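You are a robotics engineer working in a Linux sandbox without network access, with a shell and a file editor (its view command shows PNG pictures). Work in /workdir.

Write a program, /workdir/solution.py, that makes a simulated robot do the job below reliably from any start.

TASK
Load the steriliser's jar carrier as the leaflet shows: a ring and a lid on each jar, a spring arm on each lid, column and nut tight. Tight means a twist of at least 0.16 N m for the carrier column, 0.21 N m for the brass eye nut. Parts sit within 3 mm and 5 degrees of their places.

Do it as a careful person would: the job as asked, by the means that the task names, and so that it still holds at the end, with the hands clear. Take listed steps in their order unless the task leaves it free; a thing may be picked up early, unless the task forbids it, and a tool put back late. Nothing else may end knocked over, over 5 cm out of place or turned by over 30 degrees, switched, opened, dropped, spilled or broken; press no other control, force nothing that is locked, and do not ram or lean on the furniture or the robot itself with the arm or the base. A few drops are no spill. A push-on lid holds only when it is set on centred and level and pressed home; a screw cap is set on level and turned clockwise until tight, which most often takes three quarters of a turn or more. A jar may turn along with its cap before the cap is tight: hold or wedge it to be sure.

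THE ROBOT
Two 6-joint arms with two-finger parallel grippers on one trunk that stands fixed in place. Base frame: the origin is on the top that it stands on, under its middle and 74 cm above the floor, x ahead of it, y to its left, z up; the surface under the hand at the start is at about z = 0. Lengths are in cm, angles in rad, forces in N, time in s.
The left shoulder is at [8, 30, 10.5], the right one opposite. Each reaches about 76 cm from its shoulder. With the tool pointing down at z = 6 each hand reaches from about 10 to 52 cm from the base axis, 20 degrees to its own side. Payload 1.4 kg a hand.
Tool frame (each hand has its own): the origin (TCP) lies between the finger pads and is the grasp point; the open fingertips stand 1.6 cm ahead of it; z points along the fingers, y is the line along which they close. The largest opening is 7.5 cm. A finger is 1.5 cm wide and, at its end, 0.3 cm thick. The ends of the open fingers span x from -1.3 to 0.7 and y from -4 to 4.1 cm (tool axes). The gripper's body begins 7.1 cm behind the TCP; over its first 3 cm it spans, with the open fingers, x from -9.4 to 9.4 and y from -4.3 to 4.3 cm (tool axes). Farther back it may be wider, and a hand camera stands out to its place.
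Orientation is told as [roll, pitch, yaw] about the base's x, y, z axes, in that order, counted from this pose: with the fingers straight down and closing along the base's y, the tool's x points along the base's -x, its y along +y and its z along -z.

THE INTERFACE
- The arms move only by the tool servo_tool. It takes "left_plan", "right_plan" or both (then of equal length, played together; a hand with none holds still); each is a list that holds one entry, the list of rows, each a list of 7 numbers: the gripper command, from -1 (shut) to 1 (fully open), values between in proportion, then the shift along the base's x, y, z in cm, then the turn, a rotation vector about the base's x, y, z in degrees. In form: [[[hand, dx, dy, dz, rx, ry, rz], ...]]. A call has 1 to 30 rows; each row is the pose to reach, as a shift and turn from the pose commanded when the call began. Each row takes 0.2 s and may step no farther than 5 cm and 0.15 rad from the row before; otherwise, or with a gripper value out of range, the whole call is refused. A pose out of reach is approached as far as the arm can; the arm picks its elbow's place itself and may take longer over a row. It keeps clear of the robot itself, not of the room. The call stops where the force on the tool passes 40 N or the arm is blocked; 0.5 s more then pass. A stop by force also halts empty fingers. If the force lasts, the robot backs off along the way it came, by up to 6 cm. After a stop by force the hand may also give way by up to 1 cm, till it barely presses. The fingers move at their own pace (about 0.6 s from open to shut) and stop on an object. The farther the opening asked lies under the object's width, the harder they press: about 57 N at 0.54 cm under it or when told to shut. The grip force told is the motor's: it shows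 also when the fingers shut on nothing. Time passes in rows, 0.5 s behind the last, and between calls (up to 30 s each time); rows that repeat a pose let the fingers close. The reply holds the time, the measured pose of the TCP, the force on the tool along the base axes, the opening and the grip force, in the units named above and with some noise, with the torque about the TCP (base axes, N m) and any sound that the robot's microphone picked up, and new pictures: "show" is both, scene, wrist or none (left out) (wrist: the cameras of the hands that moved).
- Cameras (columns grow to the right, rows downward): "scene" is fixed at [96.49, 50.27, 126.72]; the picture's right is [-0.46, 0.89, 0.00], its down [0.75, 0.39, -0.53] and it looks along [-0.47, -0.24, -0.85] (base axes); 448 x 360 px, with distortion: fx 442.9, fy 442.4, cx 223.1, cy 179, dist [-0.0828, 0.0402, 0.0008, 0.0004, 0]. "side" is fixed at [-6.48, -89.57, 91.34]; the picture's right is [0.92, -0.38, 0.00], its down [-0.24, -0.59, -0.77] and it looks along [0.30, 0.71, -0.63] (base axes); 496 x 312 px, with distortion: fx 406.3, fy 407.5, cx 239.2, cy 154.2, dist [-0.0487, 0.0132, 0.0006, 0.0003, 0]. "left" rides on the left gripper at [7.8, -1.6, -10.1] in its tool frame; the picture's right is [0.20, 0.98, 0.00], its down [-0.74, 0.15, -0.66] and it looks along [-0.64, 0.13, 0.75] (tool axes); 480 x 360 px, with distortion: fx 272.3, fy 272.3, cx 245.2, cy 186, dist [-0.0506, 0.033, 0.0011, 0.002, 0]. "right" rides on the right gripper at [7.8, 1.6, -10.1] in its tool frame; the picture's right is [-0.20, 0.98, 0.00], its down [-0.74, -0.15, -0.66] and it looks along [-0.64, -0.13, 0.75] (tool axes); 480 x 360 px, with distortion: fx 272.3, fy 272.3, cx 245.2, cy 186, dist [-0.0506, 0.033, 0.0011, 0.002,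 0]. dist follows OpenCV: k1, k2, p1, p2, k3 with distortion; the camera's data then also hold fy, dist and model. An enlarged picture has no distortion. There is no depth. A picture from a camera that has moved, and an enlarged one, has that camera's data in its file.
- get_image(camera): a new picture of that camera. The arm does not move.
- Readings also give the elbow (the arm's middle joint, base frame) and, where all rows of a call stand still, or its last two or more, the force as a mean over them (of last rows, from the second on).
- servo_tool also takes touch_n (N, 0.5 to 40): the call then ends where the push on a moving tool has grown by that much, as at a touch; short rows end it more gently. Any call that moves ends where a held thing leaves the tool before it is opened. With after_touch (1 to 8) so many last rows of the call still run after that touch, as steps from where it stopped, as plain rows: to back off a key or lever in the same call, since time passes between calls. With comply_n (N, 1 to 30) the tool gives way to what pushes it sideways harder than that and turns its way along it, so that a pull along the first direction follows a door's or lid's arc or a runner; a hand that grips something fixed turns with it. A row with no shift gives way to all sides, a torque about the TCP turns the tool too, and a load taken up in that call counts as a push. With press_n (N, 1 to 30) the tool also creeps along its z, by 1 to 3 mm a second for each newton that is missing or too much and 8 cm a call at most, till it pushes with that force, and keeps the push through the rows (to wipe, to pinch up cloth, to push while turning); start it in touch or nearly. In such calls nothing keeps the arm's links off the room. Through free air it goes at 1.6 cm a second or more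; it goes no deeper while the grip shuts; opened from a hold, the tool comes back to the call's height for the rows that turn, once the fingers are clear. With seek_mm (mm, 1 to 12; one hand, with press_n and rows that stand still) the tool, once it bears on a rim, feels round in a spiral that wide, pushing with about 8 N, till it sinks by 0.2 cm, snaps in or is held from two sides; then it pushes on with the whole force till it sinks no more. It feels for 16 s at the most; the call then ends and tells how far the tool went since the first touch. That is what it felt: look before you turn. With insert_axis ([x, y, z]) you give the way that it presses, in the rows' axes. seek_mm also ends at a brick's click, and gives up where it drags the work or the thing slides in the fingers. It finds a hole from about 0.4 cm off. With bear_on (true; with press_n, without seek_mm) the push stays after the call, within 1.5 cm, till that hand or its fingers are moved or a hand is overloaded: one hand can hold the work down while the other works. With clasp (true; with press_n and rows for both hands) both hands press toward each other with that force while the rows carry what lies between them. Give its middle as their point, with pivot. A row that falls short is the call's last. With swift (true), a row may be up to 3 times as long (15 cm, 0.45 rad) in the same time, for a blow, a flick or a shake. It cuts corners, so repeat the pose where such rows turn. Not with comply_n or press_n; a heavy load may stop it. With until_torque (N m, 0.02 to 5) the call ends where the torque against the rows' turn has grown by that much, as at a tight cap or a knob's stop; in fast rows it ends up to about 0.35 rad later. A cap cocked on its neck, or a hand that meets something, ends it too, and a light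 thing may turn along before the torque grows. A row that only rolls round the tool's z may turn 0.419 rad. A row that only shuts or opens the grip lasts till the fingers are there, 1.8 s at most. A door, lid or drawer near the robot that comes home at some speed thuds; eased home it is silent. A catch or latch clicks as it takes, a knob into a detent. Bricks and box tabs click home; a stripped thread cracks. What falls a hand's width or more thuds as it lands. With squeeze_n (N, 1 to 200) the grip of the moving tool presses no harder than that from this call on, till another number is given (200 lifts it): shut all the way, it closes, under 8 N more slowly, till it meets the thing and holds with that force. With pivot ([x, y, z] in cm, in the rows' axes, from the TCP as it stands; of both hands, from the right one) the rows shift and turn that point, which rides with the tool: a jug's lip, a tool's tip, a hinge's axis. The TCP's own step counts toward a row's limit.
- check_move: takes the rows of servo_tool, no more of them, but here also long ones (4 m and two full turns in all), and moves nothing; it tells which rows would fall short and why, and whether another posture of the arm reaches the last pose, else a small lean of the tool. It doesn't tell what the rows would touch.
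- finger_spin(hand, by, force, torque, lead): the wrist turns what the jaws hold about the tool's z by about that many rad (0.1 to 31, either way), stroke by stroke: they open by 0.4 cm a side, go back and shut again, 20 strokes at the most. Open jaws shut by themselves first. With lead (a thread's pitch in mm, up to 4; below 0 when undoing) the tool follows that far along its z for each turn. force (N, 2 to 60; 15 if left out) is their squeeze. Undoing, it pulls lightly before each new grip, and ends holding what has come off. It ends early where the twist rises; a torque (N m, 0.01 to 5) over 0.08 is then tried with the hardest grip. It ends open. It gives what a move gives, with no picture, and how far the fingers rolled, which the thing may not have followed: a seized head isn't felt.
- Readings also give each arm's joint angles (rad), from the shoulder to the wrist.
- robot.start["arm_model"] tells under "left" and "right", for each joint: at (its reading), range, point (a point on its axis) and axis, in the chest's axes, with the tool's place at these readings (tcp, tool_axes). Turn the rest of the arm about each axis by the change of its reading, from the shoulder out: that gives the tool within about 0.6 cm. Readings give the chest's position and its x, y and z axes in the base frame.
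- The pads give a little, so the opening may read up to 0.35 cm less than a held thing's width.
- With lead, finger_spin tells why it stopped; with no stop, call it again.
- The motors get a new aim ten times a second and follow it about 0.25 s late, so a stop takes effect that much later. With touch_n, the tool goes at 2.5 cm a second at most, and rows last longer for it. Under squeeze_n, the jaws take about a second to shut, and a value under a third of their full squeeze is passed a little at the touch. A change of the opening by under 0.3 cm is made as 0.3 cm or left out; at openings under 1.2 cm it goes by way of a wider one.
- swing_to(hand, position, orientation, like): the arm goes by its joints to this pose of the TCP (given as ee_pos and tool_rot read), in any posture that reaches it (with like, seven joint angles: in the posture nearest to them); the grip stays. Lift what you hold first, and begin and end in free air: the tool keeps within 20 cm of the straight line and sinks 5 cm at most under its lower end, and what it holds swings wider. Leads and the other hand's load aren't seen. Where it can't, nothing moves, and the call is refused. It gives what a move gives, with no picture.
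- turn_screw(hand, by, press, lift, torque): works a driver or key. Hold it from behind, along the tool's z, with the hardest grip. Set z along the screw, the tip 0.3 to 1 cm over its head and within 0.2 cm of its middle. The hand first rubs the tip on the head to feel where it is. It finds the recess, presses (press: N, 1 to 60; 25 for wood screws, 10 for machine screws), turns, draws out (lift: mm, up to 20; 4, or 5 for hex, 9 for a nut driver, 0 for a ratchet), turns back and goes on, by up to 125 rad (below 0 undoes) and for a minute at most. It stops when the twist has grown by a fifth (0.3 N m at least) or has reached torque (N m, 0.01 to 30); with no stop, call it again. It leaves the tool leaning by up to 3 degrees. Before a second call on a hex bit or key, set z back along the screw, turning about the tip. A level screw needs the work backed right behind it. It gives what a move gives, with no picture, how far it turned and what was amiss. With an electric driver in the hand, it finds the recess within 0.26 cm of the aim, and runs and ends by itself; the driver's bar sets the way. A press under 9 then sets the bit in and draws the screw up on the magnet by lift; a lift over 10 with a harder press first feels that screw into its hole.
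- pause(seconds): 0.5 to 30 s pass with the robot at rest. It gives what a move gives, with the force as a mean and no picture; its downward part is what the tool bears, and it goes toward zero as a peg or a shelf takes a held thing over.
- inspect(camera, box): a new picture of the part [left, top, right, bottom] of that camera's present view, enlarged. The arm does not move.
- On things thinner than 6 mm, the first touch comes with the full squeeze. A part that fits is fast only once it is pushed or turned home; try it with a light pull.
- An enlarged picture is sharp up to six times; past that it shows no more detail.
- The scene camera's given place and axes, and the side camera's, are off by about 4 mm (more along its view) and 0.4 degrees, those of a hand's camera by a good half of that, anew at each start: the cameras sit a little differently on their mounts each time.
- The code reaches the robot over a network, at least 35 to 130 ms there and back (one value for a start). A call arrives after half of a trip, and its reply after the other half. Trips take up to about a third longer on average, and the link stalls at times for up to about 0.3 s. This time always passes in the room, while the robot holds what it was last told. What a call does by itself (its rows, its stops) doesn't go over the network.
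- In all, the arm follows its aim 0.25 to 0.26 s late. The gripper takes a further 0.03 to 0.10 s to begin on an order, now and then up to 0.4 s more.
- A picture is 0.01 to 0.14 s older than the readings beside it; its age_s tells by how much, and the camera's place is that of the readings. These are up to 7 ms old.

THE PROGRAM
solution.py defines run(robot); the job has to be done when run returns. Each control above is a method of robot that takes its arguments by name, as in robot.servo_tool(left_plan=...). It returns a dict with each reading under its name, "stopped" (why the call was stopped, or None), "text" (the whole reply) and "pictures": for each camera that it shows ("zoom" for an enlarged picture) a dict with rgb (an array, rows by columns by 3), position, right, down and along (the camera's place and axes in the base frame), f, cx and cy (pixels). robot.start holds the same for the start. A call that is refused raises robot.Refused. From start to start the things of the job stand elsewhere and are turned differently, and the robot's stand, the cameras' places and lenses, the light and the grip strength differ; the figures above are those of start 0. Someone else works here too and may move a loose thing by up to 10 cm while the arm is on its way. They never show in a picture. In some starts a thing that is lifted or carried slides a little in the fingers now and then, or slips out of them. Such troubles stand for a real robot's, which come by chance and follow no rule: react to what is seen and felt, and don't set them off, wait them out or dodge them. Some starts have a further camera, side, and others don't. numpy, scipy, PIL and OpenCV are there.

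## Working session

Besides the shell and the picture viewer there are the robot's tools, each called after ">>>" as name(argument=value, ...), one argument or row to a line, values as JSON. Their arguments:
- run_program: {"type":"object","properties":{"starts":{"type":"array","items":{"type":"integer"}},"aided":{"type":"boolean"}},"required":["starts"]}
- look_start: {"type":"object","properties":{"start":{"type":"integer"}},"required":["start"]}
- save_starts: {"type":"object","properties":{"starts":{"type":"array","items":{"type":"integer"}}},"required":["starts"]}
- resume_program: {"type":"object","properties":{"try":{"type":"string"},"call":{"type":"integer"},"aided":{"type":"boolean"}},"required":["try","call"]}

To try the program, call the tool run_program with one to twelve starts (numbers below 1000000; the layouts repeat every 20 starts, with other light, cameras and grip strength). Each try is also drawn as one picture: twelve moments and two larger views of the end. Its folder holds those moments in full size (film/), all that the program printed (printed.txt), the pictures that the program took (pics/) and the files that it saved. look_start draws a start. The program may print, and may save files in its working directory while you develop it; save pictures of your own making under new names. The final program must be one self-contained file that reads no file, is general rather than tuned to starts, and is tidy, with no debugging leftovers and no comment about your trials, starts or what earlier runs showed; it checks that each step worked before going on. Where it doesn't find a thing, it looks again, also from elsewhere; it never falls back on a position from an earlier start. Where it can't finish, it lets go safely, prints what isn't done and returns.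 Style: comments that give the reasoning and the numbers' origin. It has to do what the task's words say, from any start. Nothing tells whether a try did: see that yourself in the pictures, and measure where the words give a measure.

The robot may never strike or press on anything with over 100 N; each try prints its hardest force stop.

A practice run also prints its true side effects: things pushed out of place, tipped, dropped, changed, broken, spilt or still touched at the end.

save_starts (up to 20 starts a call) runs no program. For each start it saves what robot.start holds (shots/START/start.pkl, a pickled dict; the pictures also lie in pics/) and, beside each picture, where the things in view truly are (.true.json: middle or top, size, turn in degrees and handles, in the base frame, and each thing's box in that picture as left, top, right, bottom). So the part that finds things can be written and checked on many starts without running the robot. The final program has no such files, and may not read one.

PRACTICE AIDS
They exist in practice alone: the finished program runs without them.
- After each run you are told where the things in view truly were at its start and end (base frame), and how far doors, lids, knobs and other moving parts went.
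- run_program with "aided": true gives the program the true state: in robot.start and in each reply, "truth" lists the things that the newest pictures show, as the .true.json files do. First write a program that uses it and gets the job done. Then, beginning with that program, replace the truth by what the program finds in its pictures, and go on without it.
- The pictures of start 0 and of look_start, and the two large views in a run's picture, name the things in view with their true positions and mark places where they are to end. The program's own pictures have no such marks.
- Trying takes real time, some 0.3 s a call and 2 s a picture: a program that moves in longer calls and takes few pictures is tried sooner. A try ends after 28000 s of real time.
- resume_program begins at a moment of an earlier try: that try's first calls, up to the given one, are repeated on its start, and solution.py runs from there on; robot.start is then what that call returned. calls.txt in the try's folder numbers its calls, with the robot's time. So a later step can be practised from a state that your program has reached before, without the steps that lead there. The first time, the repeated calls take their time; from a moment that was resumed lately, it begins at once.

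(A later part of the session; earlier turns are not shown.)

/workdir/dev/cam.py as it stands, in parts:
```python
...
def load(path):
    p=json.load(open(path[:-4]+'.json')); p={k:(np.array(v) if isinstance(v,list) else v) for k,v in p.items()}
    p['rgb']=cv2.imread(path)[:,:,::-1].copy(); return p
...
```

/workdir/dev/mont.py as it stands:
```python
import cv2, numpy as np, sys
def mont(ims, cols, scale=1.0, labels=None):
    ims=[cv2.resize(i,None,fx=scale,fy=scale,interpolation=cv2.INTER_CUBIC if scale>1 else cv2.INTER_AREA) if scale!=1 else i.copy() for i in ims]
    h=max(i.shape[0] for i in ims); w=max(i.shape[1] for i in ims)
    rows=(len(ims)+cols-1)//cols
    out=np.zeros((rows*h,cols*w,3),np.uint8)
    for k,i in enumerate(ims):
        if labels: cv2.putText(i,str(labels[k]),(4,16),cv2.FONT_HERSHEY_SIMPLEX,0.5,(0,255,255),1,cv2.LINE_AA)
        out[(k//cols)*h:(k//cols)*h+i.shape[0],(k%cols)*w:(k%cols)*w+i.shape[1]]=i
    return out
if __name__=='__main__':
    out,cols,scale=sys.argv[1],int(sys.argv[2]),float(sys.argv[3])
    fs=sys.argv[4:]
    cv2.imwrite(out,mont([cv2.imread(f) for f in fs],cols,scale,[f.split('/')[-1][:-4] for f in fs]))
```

```bash
cd /workdir; mkdir -p src; cat > src/a_geo.py <<'E'
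import itertools

import cv2
import numpy as np
from scipy.optimize import least_squares
from scipy.spatial import cKDTree
from scipy.spatial.transform import Rotation

X, Y, Z = np.eye(3)
DEG = np.pi / 180
DOWN = np.diag([-1.0, 1.0, -1.0])  # the tool's axes at roll = pitch = yaw = 0


class Failed(Exception):
    """A step could not be done; the text says which."""


# ---------------------------------------------------------------- geometry

def norm(v):
    return np.linalg.norm(v, axis=-1)


def unit(v):
    return v / np.maximum(norm(v), 1e-12)[..., None]


def flat(v):
    return v * [1, 1, 0]


def heading(angle):
    return np.array([np.cos(angle), np.sin(angle), 0.0])


def bearing(v):
    return np.arctan2(v[1], v[0])


def wrap(angle, period=2 * np.pi):
    return (angle + period / 2) % period - period / 2


def between(a, b):
    return np.arctan2(norm(np.cross(a, b)), a @ b)


def rot(vector):
    return cv2.Rodrigues(np.asarray(vector, float))[0]


def rotvec(matrix):
    return cv2.Rodrigues(np.ascontiguousarray(matrix[:3, :3]))[0].ravel()


def swing(a, b):
    """The shortest rotation that takes direction a to direction b."""
    return rot(unit(np.cross(a, b)) * between(a, b))


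def frame(position=(0, 0, 0), rotation=np.eye(3)):
    pose = np.eye(4)
    pose[:3, :3], pose[:3, 3] = rotation, position
    return pose


def inverse(pose):
    return frame(-pose[:3, :3].T @ pose[:3, 3], pose[:3, :3].T)


def place(pose, points):
    return np.asarray(points, float) @ pose[:3, :3].T + pose[:3, 3]


def shifted(pose, shift):
    return frame(pose[:3, 3] + shift, pose[:3, :3])


def turned(pose, rotation, pivot):
    return frame(pivot - rotation @ pivot, rotation) @ pose


def nudged(pose, step):
    """The pose after a small shift and turn (6 numbers) in its own axes."""
    return pose @ frame(step[:3], rot(step[3:6]))


def blend(a, b, share):
    turn = rot(rotvec(b[:3, :3] @ a[:3, :3].T) * share)
    return frame(a[:3, 3] + (b[:3, 3] - a[:3, 3]) * share, turn @ a[:3, :3])


def circle(radius, height, count=48):
    angle = (np.arange(count) + 0.5) * 2 * np.pi / count
    return np.c_[radius * np.cos(angle), radius * np.sin(angle), np.full(count, height)]


class View:
    """A picture, freed of lens distortion, with the pose of its camera."""

    def __init__(self, picture):
        self.focal = np.array([picture["f"], picture.get("fy", picture["f"])])
        self.centre = np.array([picture["cx"], picture["cy"]])
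        self.rgb = np.ascontiguousarray(picture["rgb"])
        if "dist" in picture:
            lens = np.diag([*self.focal, 1.0])
            lens[:2, 2] = self.centre
            maps = cv2.initUndistortRectifyMap(lens, np.asarray(picture["dist"], float), None, lens,
                                               self.rgb.shape[1::-1], cv2.CV_32FC1)
            self.rgb = cv2.remap(self.rgb, *maps, cv2.INTER_CUBIC, borderMode=cv2.BORDER_REPLICATE)
        axes = np.c_[picture["right"], picture["down"], picture["along"]]
        self.pose = frame(picture["position"], Rotation.from_matrix(axes).as_matrix())
        self.size = np.array(self.rgb.shape[1::-1])
        self.free = np.ones(self.rgb.shape[:2], np.uint8)  # 0 where the hand hides the room

    def pixels(self, points, pose=None):
        local = place(inverse(self.pose if pose is None else pose), points)
        return local[..., :2] / np.maximum(local[..., 2:], 0.1) * self.focal + self.centre

    def rays(self, pixels, pose=None):
        local = (np.asarray(pixels, float) - self.centre) / self.focal
        local = np.concatenate([local, np.ones_like(local[..., :1])], -1)
        return local @ (self.pose if pose is None else pose)[:3, :3].T

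    def at_height(self, pixels, height, pose=None):
        rays, eye = self.rays(pixels, pose), (self.pose if pose is None else pose)[:3, 3]
        return eye + rays * ((height - eye[2]) / np.minimum(rays[..., 2:], -1e-3))

    def sample(self, image, pixels, mode=cv2.INTER_LINEAR):
        grid = np.asarray(pixels, np.float32)
        values = cv2.remap(image, grid.reshape(-1, grid.shape[-2], 2), None, mode)
        return values.reshape(grid.shape[:-1] + image.shape[2:])

    def sees(self, pixels):
        return self.sample(self.free, pixels, cv2.INTER_NEAREST) > 0

    def from_above(self, middle, half, step):
        """The level square round a point as seen from above: colours, what of it shows, points."""
        side = np.arange(-half, half + step / 2, step)
        points = np.stack(np.broadcast_arrays(middle[0] + side[None], middle[1] + side[:, None], middle[2]), -1)
        pixels = self.pixels(points)
        return self.sample(self.rgb, pixels), self.sees(pixels), points
E
cat > src/b_arm.py <<'E'


# ---------------------------------------------------------------- the arms

OPENING = 7.5
JOINTS = [0, 1, 3, 4, 5, 6]  # the third of the seven readings belongs to no joint
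# How far (rad) a joint stays behind its aim through friction, measured by stepping each one.
FRICTION = np.array([12, 19, 16, 20, 21, 15]) / 1000
# Corners of one finger in the left tool's axes, y counted from its inner face, triangulated
# from the hand camera's pictures of the shut and the open gripper.
FINGER = np.array([[0.7, -0.05, 1.6], [0.7, 0.4, 1.6], [-1.0, -0.05, 1.6], [-1.0, 0.4, 1.6],
                   [0.7, 0.6, -1.0], [0.7, 2.5, -5.2], [0.7, 2.5, -7.5], [0.7, 0.1, -7.5],
                   [-3.0, 0.1, -7.5], [-3.0, 2.5, -7.5]])


class Arm:
    """One arm: its kinematics, corrected by calibration, and moves that allow for joint friction."""

    def __init__(self, robot, side):
        self.robot, self.side = robot, side
        model, chest = robot.start["arm_model"][side], np.array(robot.start["chest position"])
        self.zero = np.array(model["at"])[JOINTS]
        self.limits = np.array(model["range"])[JOINTS].T
        self.points = np.array(model["point"])[JOINTS] + chest
        self.axes = unit(np.array(model["axis"])[JOINTS])
        self.tool = frame(model["tcp"] + chest, Rotation.from_matrix(np.transpose(model["tool_axes"])).as_matrix())
        self.foot = flat(self.points[0])
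        self.errors = np.zeros(12)  # joint zeros, a shift of the wrist, a shift of the arm's foot
        self.mount = np.eye(4)  # where the camera truly sits, seen from where it is said to sit
        self.grip = 1.0
        self.q = self.zero
        self.read(robot.start)
        self.slack = FRICTION.copy()
        self.spread = np.tile(np.diag([0.0, 0.003 ** 2]), (6, 1, 1))
        self.forget_aim()

    # -- kinematics

    def chain(self, q):
        """The tool's pose as the motors read it, with a point and the direction of each joint's axis."""
        rotation, origin, points, axes = np.eye(3), np.zeros(3), np.empty((6, 3)), np.empty((6, 3))
        for i in range(6):
            points[i], axes[i] = rotation @ self.points[i] + origin, rotation @ self.axes[i]
            rotation = rotation @ rot(self.axes[i] * (q[i] - self.zero[i]))
            origin = points[i] - rotation @ self.points[i]
        return frame(origin, rotation) @ self.tool, points, axes

    def true_chain(self, q, errors=None):
        errors = self.errors if errors is None else errors
        pose, points, axes = self.chain(q + errors[:6])
        wrist = np.c_[axes[4], np.cross(axes[5], axes[4]), axes[5]]
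        return shifted(pose, wrist @ errors[6:9] + errors[9:]), points, axes

    @property
    def pose(self):
        return self.true_chain(self.q)[0]

    @property
    def tip(self):
        return self.pose[:3, 3]

    def solve(self, goal, seed=None, chain=None, margin=0.035):
        """Joint angles for a pose, kept a friction band off the joints' ends; None if out of reach."""
        chain, q = chain or self.true_chain, self.q if seed is None else seed
        last = np.inf
        for step in range(40):
            pose, points, axes = chain(q)
            miss = np.r_[goal[:3, 3] - pose[:3, 3], 20 * rotvec(goal[:3, :3] @ pose[:3, :3].T)]
            if norm(miss) < 0.003 and (step or np.all(np.abs(q - self.limits.mean(0))
                                                      < np.ptp(self.limits, axis=0) / 2 - margin)):
                return q
            if step > 5 and norm(miss) > 0.98 * last:
                break
            last = norm(miss)
            jacobian = np.r_[np.cross(axes, pose[:3, 3] - points).T, 20 * axes.T]
            change = np.linalg.solve(jacobian.T @ jacobian + 0.05 * np.eye(6), jacobian.T @ miss)
            q = np.clip(q + change / max(1, np.abs(change).max() / 0.6),
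                        self.limits[0] + margin, self.limits[1] - margin)
        return None

    def posture(self, goal):
        """Joint angles for a pose, in the family of the arm's usual posture (elbow up, wrist unflipped)."""
        seed = np.array([0.0, 0.2, 1.6, 1.1, np.pi / 2, 0.0])
        wrist = goal[:3, 3] - 16.7 * goal[:3, 2]  # the last two axes cross 16.7 cm behind the TCP
        seed[0] = bearing(wrist - self.foot) * self.axes[0][2]
        pose, _, axes = self.chain(seed)
        back = swing(goal[:3, 2], pose[:3, 2]) @ goal[:3, :3]
        seed[5] = np.clip(rotvec(back @ pose[:3, :3].T) @ axes[5], -2, 2)
        return self.solve(goal, seed)

    def leaning(self, position, lean=0.0, roll=0.0):
        """The tool at a position, leaning away from the shoulder and rolled about its own axis."""
        outward = rot(Z * bearing(position - self.foot))
        return frame(position, outward @ rot(-Y * lean) @ rot(Z * roll) @ DOWN)

    # -- readings

    def read(self, reply):
        reading = lambda name: np.array(reply[f"{self.side}_{name}"])
        self.told = frame(reading("ee_pos"), Rotation.from_euler("xyz", reading("tool_rot")).as_matrix() @ DOWN)
        angles = reading("joint angles")[JOINTS]
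        exact = self.solve(self.told, angles, self.chain, -0.1)  # the pose is told more finely than the angles
        self.q = angles if exact is None else exact
        self.width, self.force = float(reading("width")), reading("wrist_force")
        self.torque = reading("ft_torque")
        self.reply = reply
        return reply

    def forget_aim(self):
        """After a call that steers by itself, the aim is only known to lie near the joints."""
        self.aim = self.q.copy()
        self.spread[:, 0, :], self.spread[:, :, 0] = 0, 0
        self.spread[:, 0, 0] = FRICTION ** 2

    def learn_friction(self, before, last_aim, way):
        """Kalman update of the middle and the half width of each joint's friction band."""
        drift = 0.001 + 0.01 * min(np.abs(self.q - before).max(), 0.4)
        for j in range(6):
            self.spread[j] += np.diag([drift ** 2, (0.4 * drift) ** 2])
            miss = last_aim[j] - self.slack[j] * way[j] - self.q[j]
            moved = (self.q[j] - before[j]) * way[j] > 0.002
            if abs(way[j]) == 1 and (moved or miss * way[j] > 0):
                row = np.array([1.0, way[j]])
                gain = self.spread[j] @ row / (row @ self.spread[j] @ row + 0.002 ** 2)
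                self.aim[j] -= gain[0] * miss
                self.slack[j] = np.clip(self.slack[j] + gain[1] * miss, 0.5 * FRICTION[j], 1.8 * FRICTION[j])
                self.spread[j] -= np.outer(gain, row @ self.spread[j])

    # -- moves

    def send(self, aims, **options):
        """Command these joint aims, one a row, with rows put between where a step would be too long."""
        poses, last = [], self.aim
        for aim in aims:
            aim = np.clip(aim, self.limits[0] + 0.004, self.limits[1] - 0.004)
            a, b = self.chain(last)[0], self.chain(aim)[0]
            count = int(max(norm(b[:3, 3] - a[:3, 3]) / 4.5, norm(rotvec(b @ inverse(a))) / 0.135)) + 1
            poses += [last + (aim - last) * (i + 1) / count for i in range(count)]
            last = aim
        for batch in np.array_split(np.array(poses), (len(poses) + 29) // 30):
            start = self.chain(self.aim)[0]
            rows = [[self.grip, *(pose[:3, 3] - start[:3, 3]), *rotvec(pose @ inverse(start)) / DEG]
                    for pose in (self.chain(aim)[0] for aim in batch)]
            self.read(self.robot.servo_tool(**{self.side + "_plan": [np.array(rows).tolist()]}, **options))
            self.aim = batch[-1].copy()
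            if self.reply["stopped"]:
                self.forget_aim()
                return False
        return True

    def follow(self, path, free=True, **options):
        """Move through these joint angles, each aim leading its joint by the friction band.

        The last row puts the aim back in the middle of the band, where the joint stays at rest.
        With free=False the tool may be held up by something, so the end says nothing about friction."""
        before, last, way, aims = self.q, self.q, np.zeros(6), []
        for q in path:
            way = np.clip(way + (q - last) / 0.0007, -1, 1)
            aims.append(q + self.slack * way)
            last = q
        if not self.send(aims + [aims[-1]] * 2 + [last], **options):
            return False
        if free:
            self.learn_friction(before, aims[-1], way)
        return True

    def straight(self, goals, step=1.5, start=None, seed=None):
        """Joint angles along straight lines through the poses; None if a part is out of reach."""
        path, last = [self.q if seed is None else seed], self.pose if start is None else start
        for goal in goals:
            length = max(norm(goal[:3, 3] - last[:3, 3]), 20 * norm(rotvec(goal @ inverse(last))))
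            count = int(length / step) + 1
            for i in range(count):
                q = self.solve(blend(last, goal, (i + 1) / count), path[-1], margin=0.012)
                if q is None:
                    return None
                path.append(q)
            last = goal
        return path[1:]

    def line(self, *goals, step=1.5, free=True, **options):
        path = self.straight(goals, step)
        if path is None:
            raise Failed(f"the {self.side} arm cannot reach along its way")
        return self.follow(path, free, **options)

    def settle(self, goal, within=0.07, tries=4):
        """Make small moves until the tool is this near the pose (a degree counts as 0.06 cm)."""
        for _ in range(tries):
            pose = self.pose
            if max(norm(goal[:3, 3] - pose[:3, 3]), 3.5 * norm(rotvec(goal @ inverse(pose)))) < within:
                break
            self.line(goal, step=0.4)

    def open_to(self, width, rows=1, **options):
        self.grip = float(np.clip(2 * width / OPENING - 1, -1, 1))
        self.send([self.aim] * rows, **options)

    # -- the hand's camera

    def look(self, points=None):
        """The hand camera's view, at its calibrated pose; enlarged round the points, if any are given."""
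        if points is None:
            picture = self.robot.get_image(camera=self.side)["pictures"][self.side]
        else:
            whole = View(self.robot.start["pictures"][self.side])
            pixels = whole.pixels(points, self.camera)
            low, high = pixels.min(0), pixels.max(0)
            size = whole.size * np.clip(np.max((high - low) / whole.size), 1 / 6, 1)
            corner = np.clip((low + high - size) / 2, 0, whole.size - size)
            box = [int(round(v)) for v in (*corner, *(corner + size))]
            picture = self.robot.inspect(camera=self.side, box=box)["pictures"]["zoom"]
        view = View(picture)
        view.q, view.on_tool = self.q, inverse(self.told) @ view.pose
        view.pose = self.pose @ view.on_tool @ self.mount
        view.tool = self.pose
        self.hide_hand(view)
        return view

    @property
    def camera(self):
        start = self.robot.start
        told = frame(start[self.side + "_ee_pos"],
                     Rotation.from_euler("xyz", start[self.side + "_tool_rot"]).as_matrix() @ DOWN)
        return self.pose @ inverse(told) @ View(start["pictures"][self.side]).pose @ self.mount

    def hide_hand(self, view):
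        body = np.array(list(itertools.product((0.7, -3), (-7, 7), (-6.0, -8.5))))
        fingers = [(FINGER + [0, self.width / 2, 0]) * [1, side, 1] for side in (1, -1)]
        for corners in (body, *fingers):
            outline = cv2.convexHull(view.pixels(place(view.tool, corners)).round().astype(np.int32))
            cv2.fillConvexPoly(view.free, outline, 0)
E
cat > src/c_plate.py <<'E'


# ---------------------------------------------------------------- the carrier's plate

PLATE_TOP = 0.6
# The plate's holes, measured in pictures from above: a square grid, 2 to 9 cm from the middle.
PITCH = 1.2
HOLES = np.array([(i * PITCH, j * PITCH, PLATE_TOP) for i in range(-8, 9) for j in range(-8, 9)
                  if 2.0 < np.hypot(i, j) * PITCH < 9.0])


def find_holes(view, middle, half):
    """Pixels of dark round spots, 0.5 cm wide and lighter all round, at the plate's height."""
    step, reach = 0.06, 7
    colours, shown, points = view.from_above([*middle[:2], PLATE_TOP], half, step)
    level = np.log(colours.astype(np.float32).mean(2) + 8)
    smooth = cv2.GaussianBlur(level, (0, 0), 2)
    depth = cv2.morphologyEx(smooth, cv2.MORPH_BLACKHAT, cv2.getStructuringElement(cv2.MORPH_ELLIPSE, (13, 13)))
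    shown = cv2.erode(shown.astype(np.uint8), np.ones((2 * reach + 1,) * 2), borderValue=0) > 0
    down, across = np.mgrid[-reach:reach + 1, -reach:reach + 1]
    disc = np.hypot(down, across) <= reach + 0.5
    rim = disc & (np.hypot(down, across) > reach - 0.9)
    found = []
    for y, x in zip(*np.nonzero((depth == cv2.dilate(depth, np.ones((11, 11)))) & (depth > 0.1) & shown)):
        patch = level[y - reach:y + reach + 1, x - reach:x + reach + 1]
        low, around, high = np.percentile(patch[rim], [5, 50, 95])
        dip = around - smooth[y, x]
        if dip > 0.1 and low > around - 0.35 * dip and high < around + 0.5 * dip:
            weight = np.clip((around - patch) / dip - 0.3, 0, 0.5) * disc
            found.append(points[y, x] + step * np.array([(weight * across).sum(), (weight * down).sum(), 0])
                         / weight.sum())
    return view.pixels(np.reshape(found, (-1, 3)))


def grow_grid(spots):
    """The largest set of the points that forms a square grid of the holes' pitch, with grid indices."""
    tree = cKDTree(spots)
    pairs = tree.query_pairs(1.25 * PITCH, output_type="ndarray")
    links = spots[pairs[:, 1]] - spots[pairs[:, 0]]
    good = norm(links) > 0.75 * PITCH
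    if good.sum() < 8:
        return None
    angle = np.angle(np.exp(4j * np.arctan2(links[good, 1], links[good, 0])).sum()) / 4
    basis = PITCH * rot(Z * angle)[:2, :2]
    best = None
    for seed in np.argsort(-np.bincount(pairs[good].ravel(), minlength=len(spots)))[:12:3]:
        cells = (spots - spots[seed]) @ np.linalg.inv(basis).T
        for radius in (1.6, 2.5, 4, 6, 9, 13, 16):
            used = (norm(cells - cells.round()) < 0.22) & (norm(cells) < radius)
            if used.sum() < 4 or np.linalg.matrix_rank(cells[used].round()) < 2:
                break
            if used.sum() < 14:
                warp = np.linalg.lstsq(np.c_[spots[used], np.ones(used.sum())], cells[used].round(), rcond=None)[0]
                cells = np.c_[spots, np.ones(len(spots))] @ warp
            else:
                warp = cv2.findHomography(spots[used], cells[used].round())[0]
                if warp is None:
                    break
                cells = cv2.perspectiveTransform(spots[None], warp)[0]
        else:
            if best is None or used.sum() > len(best[0]):
                best = np.nonzero(used)[0], cells[used].round()
    return best


def fit_camera(view, points, pixels, guess, sureness):
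    """The camera's pose among known points, held to a guess by its sureness (cm, rad)."""
    scale = np.repeat(sureness, 3)
    noise = 0.15 * np.sqrt(view.focal[0] / 272)
    misfit = lambda step: np.r_[(view.pixels(points, nudged(guess, step)) - pixels).ravel() / noise, step / scale]
    fit = least_squares(misfit, np.zeros(6), loss="soft_l1", f_scale=1.5, x_scale=[1, 1, 1, 0.05, 0.05, 0.05])
    return nudged(guess, fit.x), np.median(np.abs(fit.fun[:-6]))


def find_plate(view, middle, half):
    """The plate's pose in a view that shows most of it, good for any error of the camera's pose."""
    pixels = find_holes(view, middle, half)
    grid = grow_grid(view.at_height(pixels, PLATE_TOP)[:, :2]) if len(pixels) > 30 else None
    if grid is None or len(grid[0]) < 30:
        return None
    pixels, cells = pixels[grid[0]], grid[1]
    # Only one place of the middle leaves every hole inside the pattern.
    middles = np.array(list(itertools.product(range(-6, 7), repeat=2))) + cells.mean(0).round()
    radii = norm(cells[None] - middles[:, None]) * PITCH
    inside = (radii > 2.0) & (radii < 9.0)
    second, first = np.argsort(inside.sum(1))[-2:]
    if inside[first].mean() < 0.95 or inside[first].sum() - inside[second].sum() < 2:
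        return None
    pixels, points = pixels[inside[first]], (cells - middles[first])[inside[first]] * PITCH
    seen = view.at_height(pixels, PLATE_TOP)[:, :2]
    a, b = (points - points.mean(0)) @ [1, 1j], (seen - seen.mean(0)) @ [1, 1j]
    rotation = rot(Z * np.angle(np.vdot(a, b)))
    plate = frame(np.r_[seen.mean(0), 0] - rotation @ np.r_[points.mean(0), 0], rotation)
    points = np.c_[points, np.full(len(points), PLATE_TOP)]
    camera, misfit = fit_camera(view, points, pixels, inverse(plate) @ view.pose, (5, 0.3))
    return view.pose @ inverse(camera) if misfit < 1.5 else None
E
cat > dev/hook.py <<'E'


# ======================= dev only
import pickle, time, os
np.set_printoptions(precision=2, suppress=True, linewidth=220)
VIEWS=[0]; TRUTH=[None]; TAG=['']
_look=Arm.look
class _R:
    def __init__(s,robot): s.__dict__['r']=robot; s.__dict__['n']=0
    def __getattr__(s,k):
        f=getattr(s.r,k)
        if k in('start','Refused'): return f
        def g(**kw):
            r=f(**kw); s.__dict__['n']+=1
            if r.get('truth') is not None: TRUTH[0]=r['truth']
            if r.get('stopped'): print('   [call %d %s stopped: %s]'%(s.n,k,r['stopped']))
            return r
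        return g
def _look2(self,*a,**k):
    v=_look(self,*a,**k); VIEWS[0]+=1
    os.makedirs('views',exist_ok=True)
    d={k:x for k,x in v.__dict__.items() if k in('focal','centre','pose','size','q','on_tool','tool')}
    d.update(png=cv2.imencode('.png',v.rgb)[1],free=cv2.imencode('.png',v.free)[1],side=self.side,width=self.width,truth=TRUTH[0],tag=TAG[0],call=getattr(self.robot,'n',0),errors=self.errors,mount=self.mount,told=self.told)
    pickle.dump(d,open('views_%03d.pkl'%VIEWS[0],'wb')); v.n=VIEWS[0]
    return v
Arm.look=_look2
def things(name,r=None): return [t for t in (r or TRUTH[0]) if name in t['name']]
def show(a,tag=''):
    T=a.pose; print(tag,'#%d'%a.robot.n,'t',a.reply.get('clock'),'tip',T[:3,3],'z',T[:3,2],'F',a.force,'T',a.torque,'w',a.width,'gf',a.reply[a.side+'_finger_force'])
def snap(robot,name,P,w=14,cam='scene'):
    v=View(robot.start['pictures'][cam]); u=v.pixels(np.array(P,float)); s=w*v.focal[0]/norm(v.pose[:3,3]-P)
    s=max(s,v.size[0]/6); sz=np.array([s,s*v.size[1]/v.size[0]]); c=np.clip(u-sz/2,0,v.size-sz)
    r=robot.inspect(camera=cam,box=[int(x) for x in (*c,*(c+sz))]); cv2.imwrite(name+'.png',r['pictures']['zoom']['rgb'][:,:,::-1]); return r
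def jgo(a,q,**k):
    n=int(np.abs(q-a.q).max()/0.1)+1
    return a.follow([a.q+(q-a.q)*(i+1)/n for i in range(n)],**k)
E
cat > dev/mk.sh <<'E'
#!/bin/bash
# usage: mk.sh [extra files]  : src/*.py + hook + extras
cd /workdir; cat src/*.py dev/hook.py "$@" > solution.py; python3 -c "import ast;ast.parse(open('solution.py').read())"
E
cat > dev/ld.py <<'E'
import glob,pickle,os,sys
sys.path.insert(0,'/workdir/dev')
for _f in sorted(glob.glob('/workdir/src/*.py')): exec(compile(open(_f).read(),_f,'exec'))
np.set_printoptions(precision=2, suppress=True, linewidth=220)
from mont import mont
def lv(run,n=None):
    f=run if n is None else '%s/views_%03d.pkl'%(rn(run),n)
    d=pickle.load(open(f,'rb')); v=View.__new__(View); v.__dict__.update(d)
    v.rgb=cv2.imdecode(d['png'],1); v.free=cv2.imdecode(d['free'],0); v.n=int(f[-7:-4]); v.file=f; return v
def rn(run):
    return run if '/' in run else sorted(glob.glob('/workdir/runs/%s*'%run))[-1]
def lvs(run): return [lv(f) for f in sorted(glob.glob(rn(run)+'/views_*.pkl'))]
class Fake:
    def __init__(s,i): s.start=pickle.load(open('/workdir/shots/%d/start.pkl'%(i%20),'rb'))
def bgr(v,mask=True):
    im=v.rgb[:,:,::-1].copy()
    if mask: cv2.drawContours(im,cv2.findContours(v.free,cv2.RETR_LIST,cv2.CHAIN_APPROX_NONE)[0],-1,(255,0,255),1)
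    return im
def things(name,tr): return [t for t in tr if name in t['name']]
E
cat > dev/e4.py <<'E'
def run(robot):
    robot=_R(robot); TRUTH[0]=robot.start['truth']
    L=Arm(robot,'left'); Rr=Arm(robot,'right')
    B=np.array(things('base')[0]['centre'])*[1,1,0]
    rng=np.random.default_rng(1)
    for a,N in ((L,26),(Rr,12)):
        k=0; home=a.q.copy(); Q=[]
        if a is Rr: jgo(L,L.posture(L.leaning(np.array([22,52,20.]),20*DEG)))
        while k<N:
            az=bearing(B-a.foot)
            R=rot(Z*az)@rot(-Y*rng.uniform(-15,35)*DEG)@rot(X*rng.uniform(-35,35)*DEG)@rot(Z*rng.uniform(-115,115)*DEG)@DOWN
            view=R@unit(np.array([-0.45,0.1*(1 if a is L else -1),0.85])); cam=R@np.array([7.8,-1.6,-10.1])
            if view[2]>-0.55: continue
            p=B-view*rng.uniform(22,38)-cam
            if p[2]<(11 if a is L else 7) or p[0]>42 or (p+cam)[2]<14 or norm(flat(p-a.foot))<14 or p[1]>42 or (p-16*R[:,2])[0]>42: continue
            q=a.posture(frame(p,R))
            if q is None or q[1]<-0.7: continue
            Q.append(q); k+=1
        while Q:
            q=Q.pop(int(np.argmin([np.abs(x-a.q).max() for x in Q])))
            jgo(a,q); print(a.side,'miss',(a.q-q)*1000,'slack',a.slack*1000)
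            v=a.look(); v=a.look(B+circle(10.5,0.6))
    snap(robot,'hand',Rr.tip+Z*8,40); snap(robot,'hand2',Rr.tip+Z*8,40,'side')
E
dev/mk.sh dev/e4.py; python3 - <<'E'
exec(open('/workdir/dev/ld.py').read())
import time
a=Arm(Fake(0),'left'); t=time.time()
for r in (-115,0,115):
  for side in ('left','right'):
    a=Arm(Fake(0),side); print(a.posture(a.leaning(np.array([30,10,8.]),0.2,r*DEG)))
print(time.time()-t)
ims=[]
for side in('left','right'):
    a=Arm(Fake(3),side); v=View(a.robot.start['pictures'][side]); v.tool=a.told; a.hide_hand(v); ims.append(bgr(v))
cv2.imwrite('/workdir/v/a.png',np.hstack(ims))
E
```

```text
[ 0.85 -0.06  2.1   0.91  1.6  -1.86]
[0.93 0.52 1.38 1.04 1.55 1.91]
[0.69 0.15 1.83 0.96 1.57 0.  ]
[ 1.03  0.82  0.84  1.28  1.57 -0.  ]
[ 0.54 -0.06  2.1   0.91  1.54  1.86]
[ 1.13  0.52  1.38  1.04  1.59 -1.91]
0.02391338348388672
```

View /workdir/v/a.png

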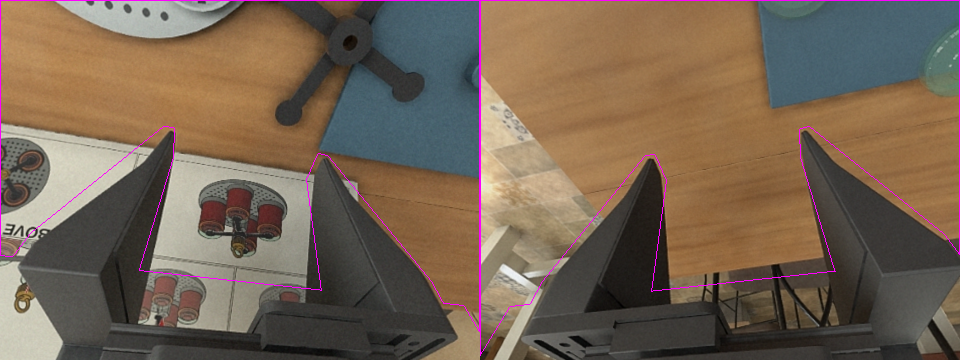

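```bash
cd /workdir && ls && wc -l src/*.py dev/*.py && cat src/a_geo.py
```

```text
dev
pics
runs
shots
solution.py
src
start0
v
  142 src/a_geo.py
  232 src/b_arm.py
   96 src/c_plate.py
   15 dev/a2.py
   29 dev/a3.py
   16 dev/a4.py
   15 dev/cam.py
   46 dev/dots.py
   31 dev/e1.py
   30 dev/e2.py
   27 dev/e3.py
   23 dev/e4.py
   36 dev/hook.py
   30 dev/kin.py
   19 dev/ld.py
   14 dev/mont.py
   54 dev/xlib.py
  855 total
import itertools

import cv2
import numpy as np
from scipy.optimize import least_squares
from scipy.spatial import cKDTree
from scipy.spatial.transform import Rotation

X, Y, Z = np.eye(3)
DEG = np.pi / 180
DOWN = np.diag([-1.0, 1.0, -1.0])  # the tool's axes at roll = pitch = yaw = 0


class Failed(Exception):
    """A step could not be done; the text says which."""


# ---------------------------------------------------------------- geometry

def norm(v):
    return np.linalg.norm(v, axis=-1)


def unit(v):
    return v / np.maximum(norm(v), 1e-12)[..., None]


def flat(v):
    return v * [1, 1, 0]


def heading(angle):
    return np.array([np.cos(angle), np.sin(angle), 0.0])


def bearing(v):
    return np.arctan2(v[1], v[0])


def wrap(angle, period=2 * np.pi):
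    return (angle + period / 2) % period - period / 2


def between(a, b):
    return np.arctan2(norm(np.cross(a, b)), a @ b)


def rot(vector):
    return cv2.Rodrigues(np.asarray(vector, float))[0]


def rotvec(matrix):
    return cv2.Rodrigues(np.ascontiguousarray(matrix[:3, :3]))[0].ravel()


def swing(a, b):
    """The shortest rotation that takes direction a to direction b."""
    return rot(unit(np.cross(a, b)) * between(a, b))


def frame(position=(0, 0, 0), rotation=np.eye(3)):
    pose = np.eye(4)
    pose[:3, :3], pose[:3, 3] = rotation, position
    return pose


def inverse(pose):
    return frame(-pose[:3, :3].T @ pose[:3, 3], pose[:3, :3].T)


def place(pose, points):
    return np.asarray(points, float) @ pose[:3, :3].T + pose[:3, 3]


def shifted(pose, shift):
    return frame(pose[:3, 3] + shift, pose[:3, :3])


def turned(pose, rotation, pivot):
    return frame(pivot - rotation @ pivot, rotation) @ pose


def nudged(pose, step):
    """The pose after a small shift and turn (6 numbers) in its own axes."""
    return pose @ frame(step[:3], rot(step[3:6]))


def blend(a, b, share):
    turn = rot(rotvec(b[:3, :3] @ a[:3, :3].T) * share)
    return frame(a[:3, 3] + (b[:3, 3] - a[:3, 3]) * share, turn @ a[:3, :3])


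def circle(radius, height, count=48):
    angle = (np.arange(count) + 0.5) * 2 * np.pi / count
    return np.c_[radius * np.cos(angle), radius * np.sin(angle), np.full(count, height)]


class View:
    """A picture, freed of lens distortion, with the pose of its camera."""

    def __init__(self, picture):
        self.focal = np.array([picture["f"], picture.get("fy", picture["f"])])
        self.centre = np.array([picture["cx"], picture["cy"]])
        self.rgb = np.ascontiguousarray(picture["rgb"])
        if "dist" in picture:
            lens = np.diag([*self.focal, 1.0])
            lens[:2, 2] = self.centre
            maps = cv2.initUndistortRectifyMap(lens, np.asarray(picture["dist"], float), None, lens,
                                               self.rgb.shape[1::-1], cv2.CV_32FC1)
            self.rgb = cv2.remap(self.rgb, *maps, cv2.INTER_CUBIC, borderMode=cv2.BORDER_REPLICATE)
        axes = np.c_[picture["right"], picture["down"], picture["along"]]
        self.pose = frame(picture["position"], Rotation.from_matrix(axes).as_matrix())
        self.size = np.array(self.rgb.shape[1::-1])
        self.free = np.ones(self.rgb.shape[:2], np.uint8)  # 0 where the hand hides the room

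    def pixels(self, points, pose=None):
        local = place(inverse(self.pose if pose is None else pose), points)
        return local[..., :2] / np.maximum(local[..., 2:], 0.1) * self.focal + self.centre

    def rays(self, pixels, pose=None):
        local = (np.asarray(pixels, float) - self.centre) / self.focal
        local = np.concatenate([local, np.ones_like(local[..., :1])], -1)
        return local @ (self.pose if pose is None else pose)[:3, :3].T

    def at_height(self, pixels, height, pose=None):
        rays, eye = self.rays(pixels, pose), (self.pose if pose is None else pose)[:3, 3]
        return eye + rays * ((height - eye[2]) / np.minimum(rays[..., 2:], -1e-3))

    def sample(self, image, pixels, mode=cv2.INTER_LINEAR):
        grid = np.asarray(pixels, np.float32)
        values = cv2.remap(image, grid.reshape(-1, grid.shape[-2], 2), None, mode)
        return values.reshape(grid.shape[:-1] + image.shape[2:])

    def sees(self, pixels):
        return self.sample(self.free, pixels, cv2.INTER_NEAREST) > 0

    def from_above(self, middle, half, step):
        """The level square round a point as seen from above: colours, what of it shows, points."""
        side = np.arange(-half, half + step / 2, step)
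        points = np.stack(np.broadcast_arrays(middle[0] + side[None], middle[1] + side[:, None], middle[2]), -1)
        pixels = self.pixels(points)
        return self.sample(self.rgb, pixels), self.sees(pixels), points
```

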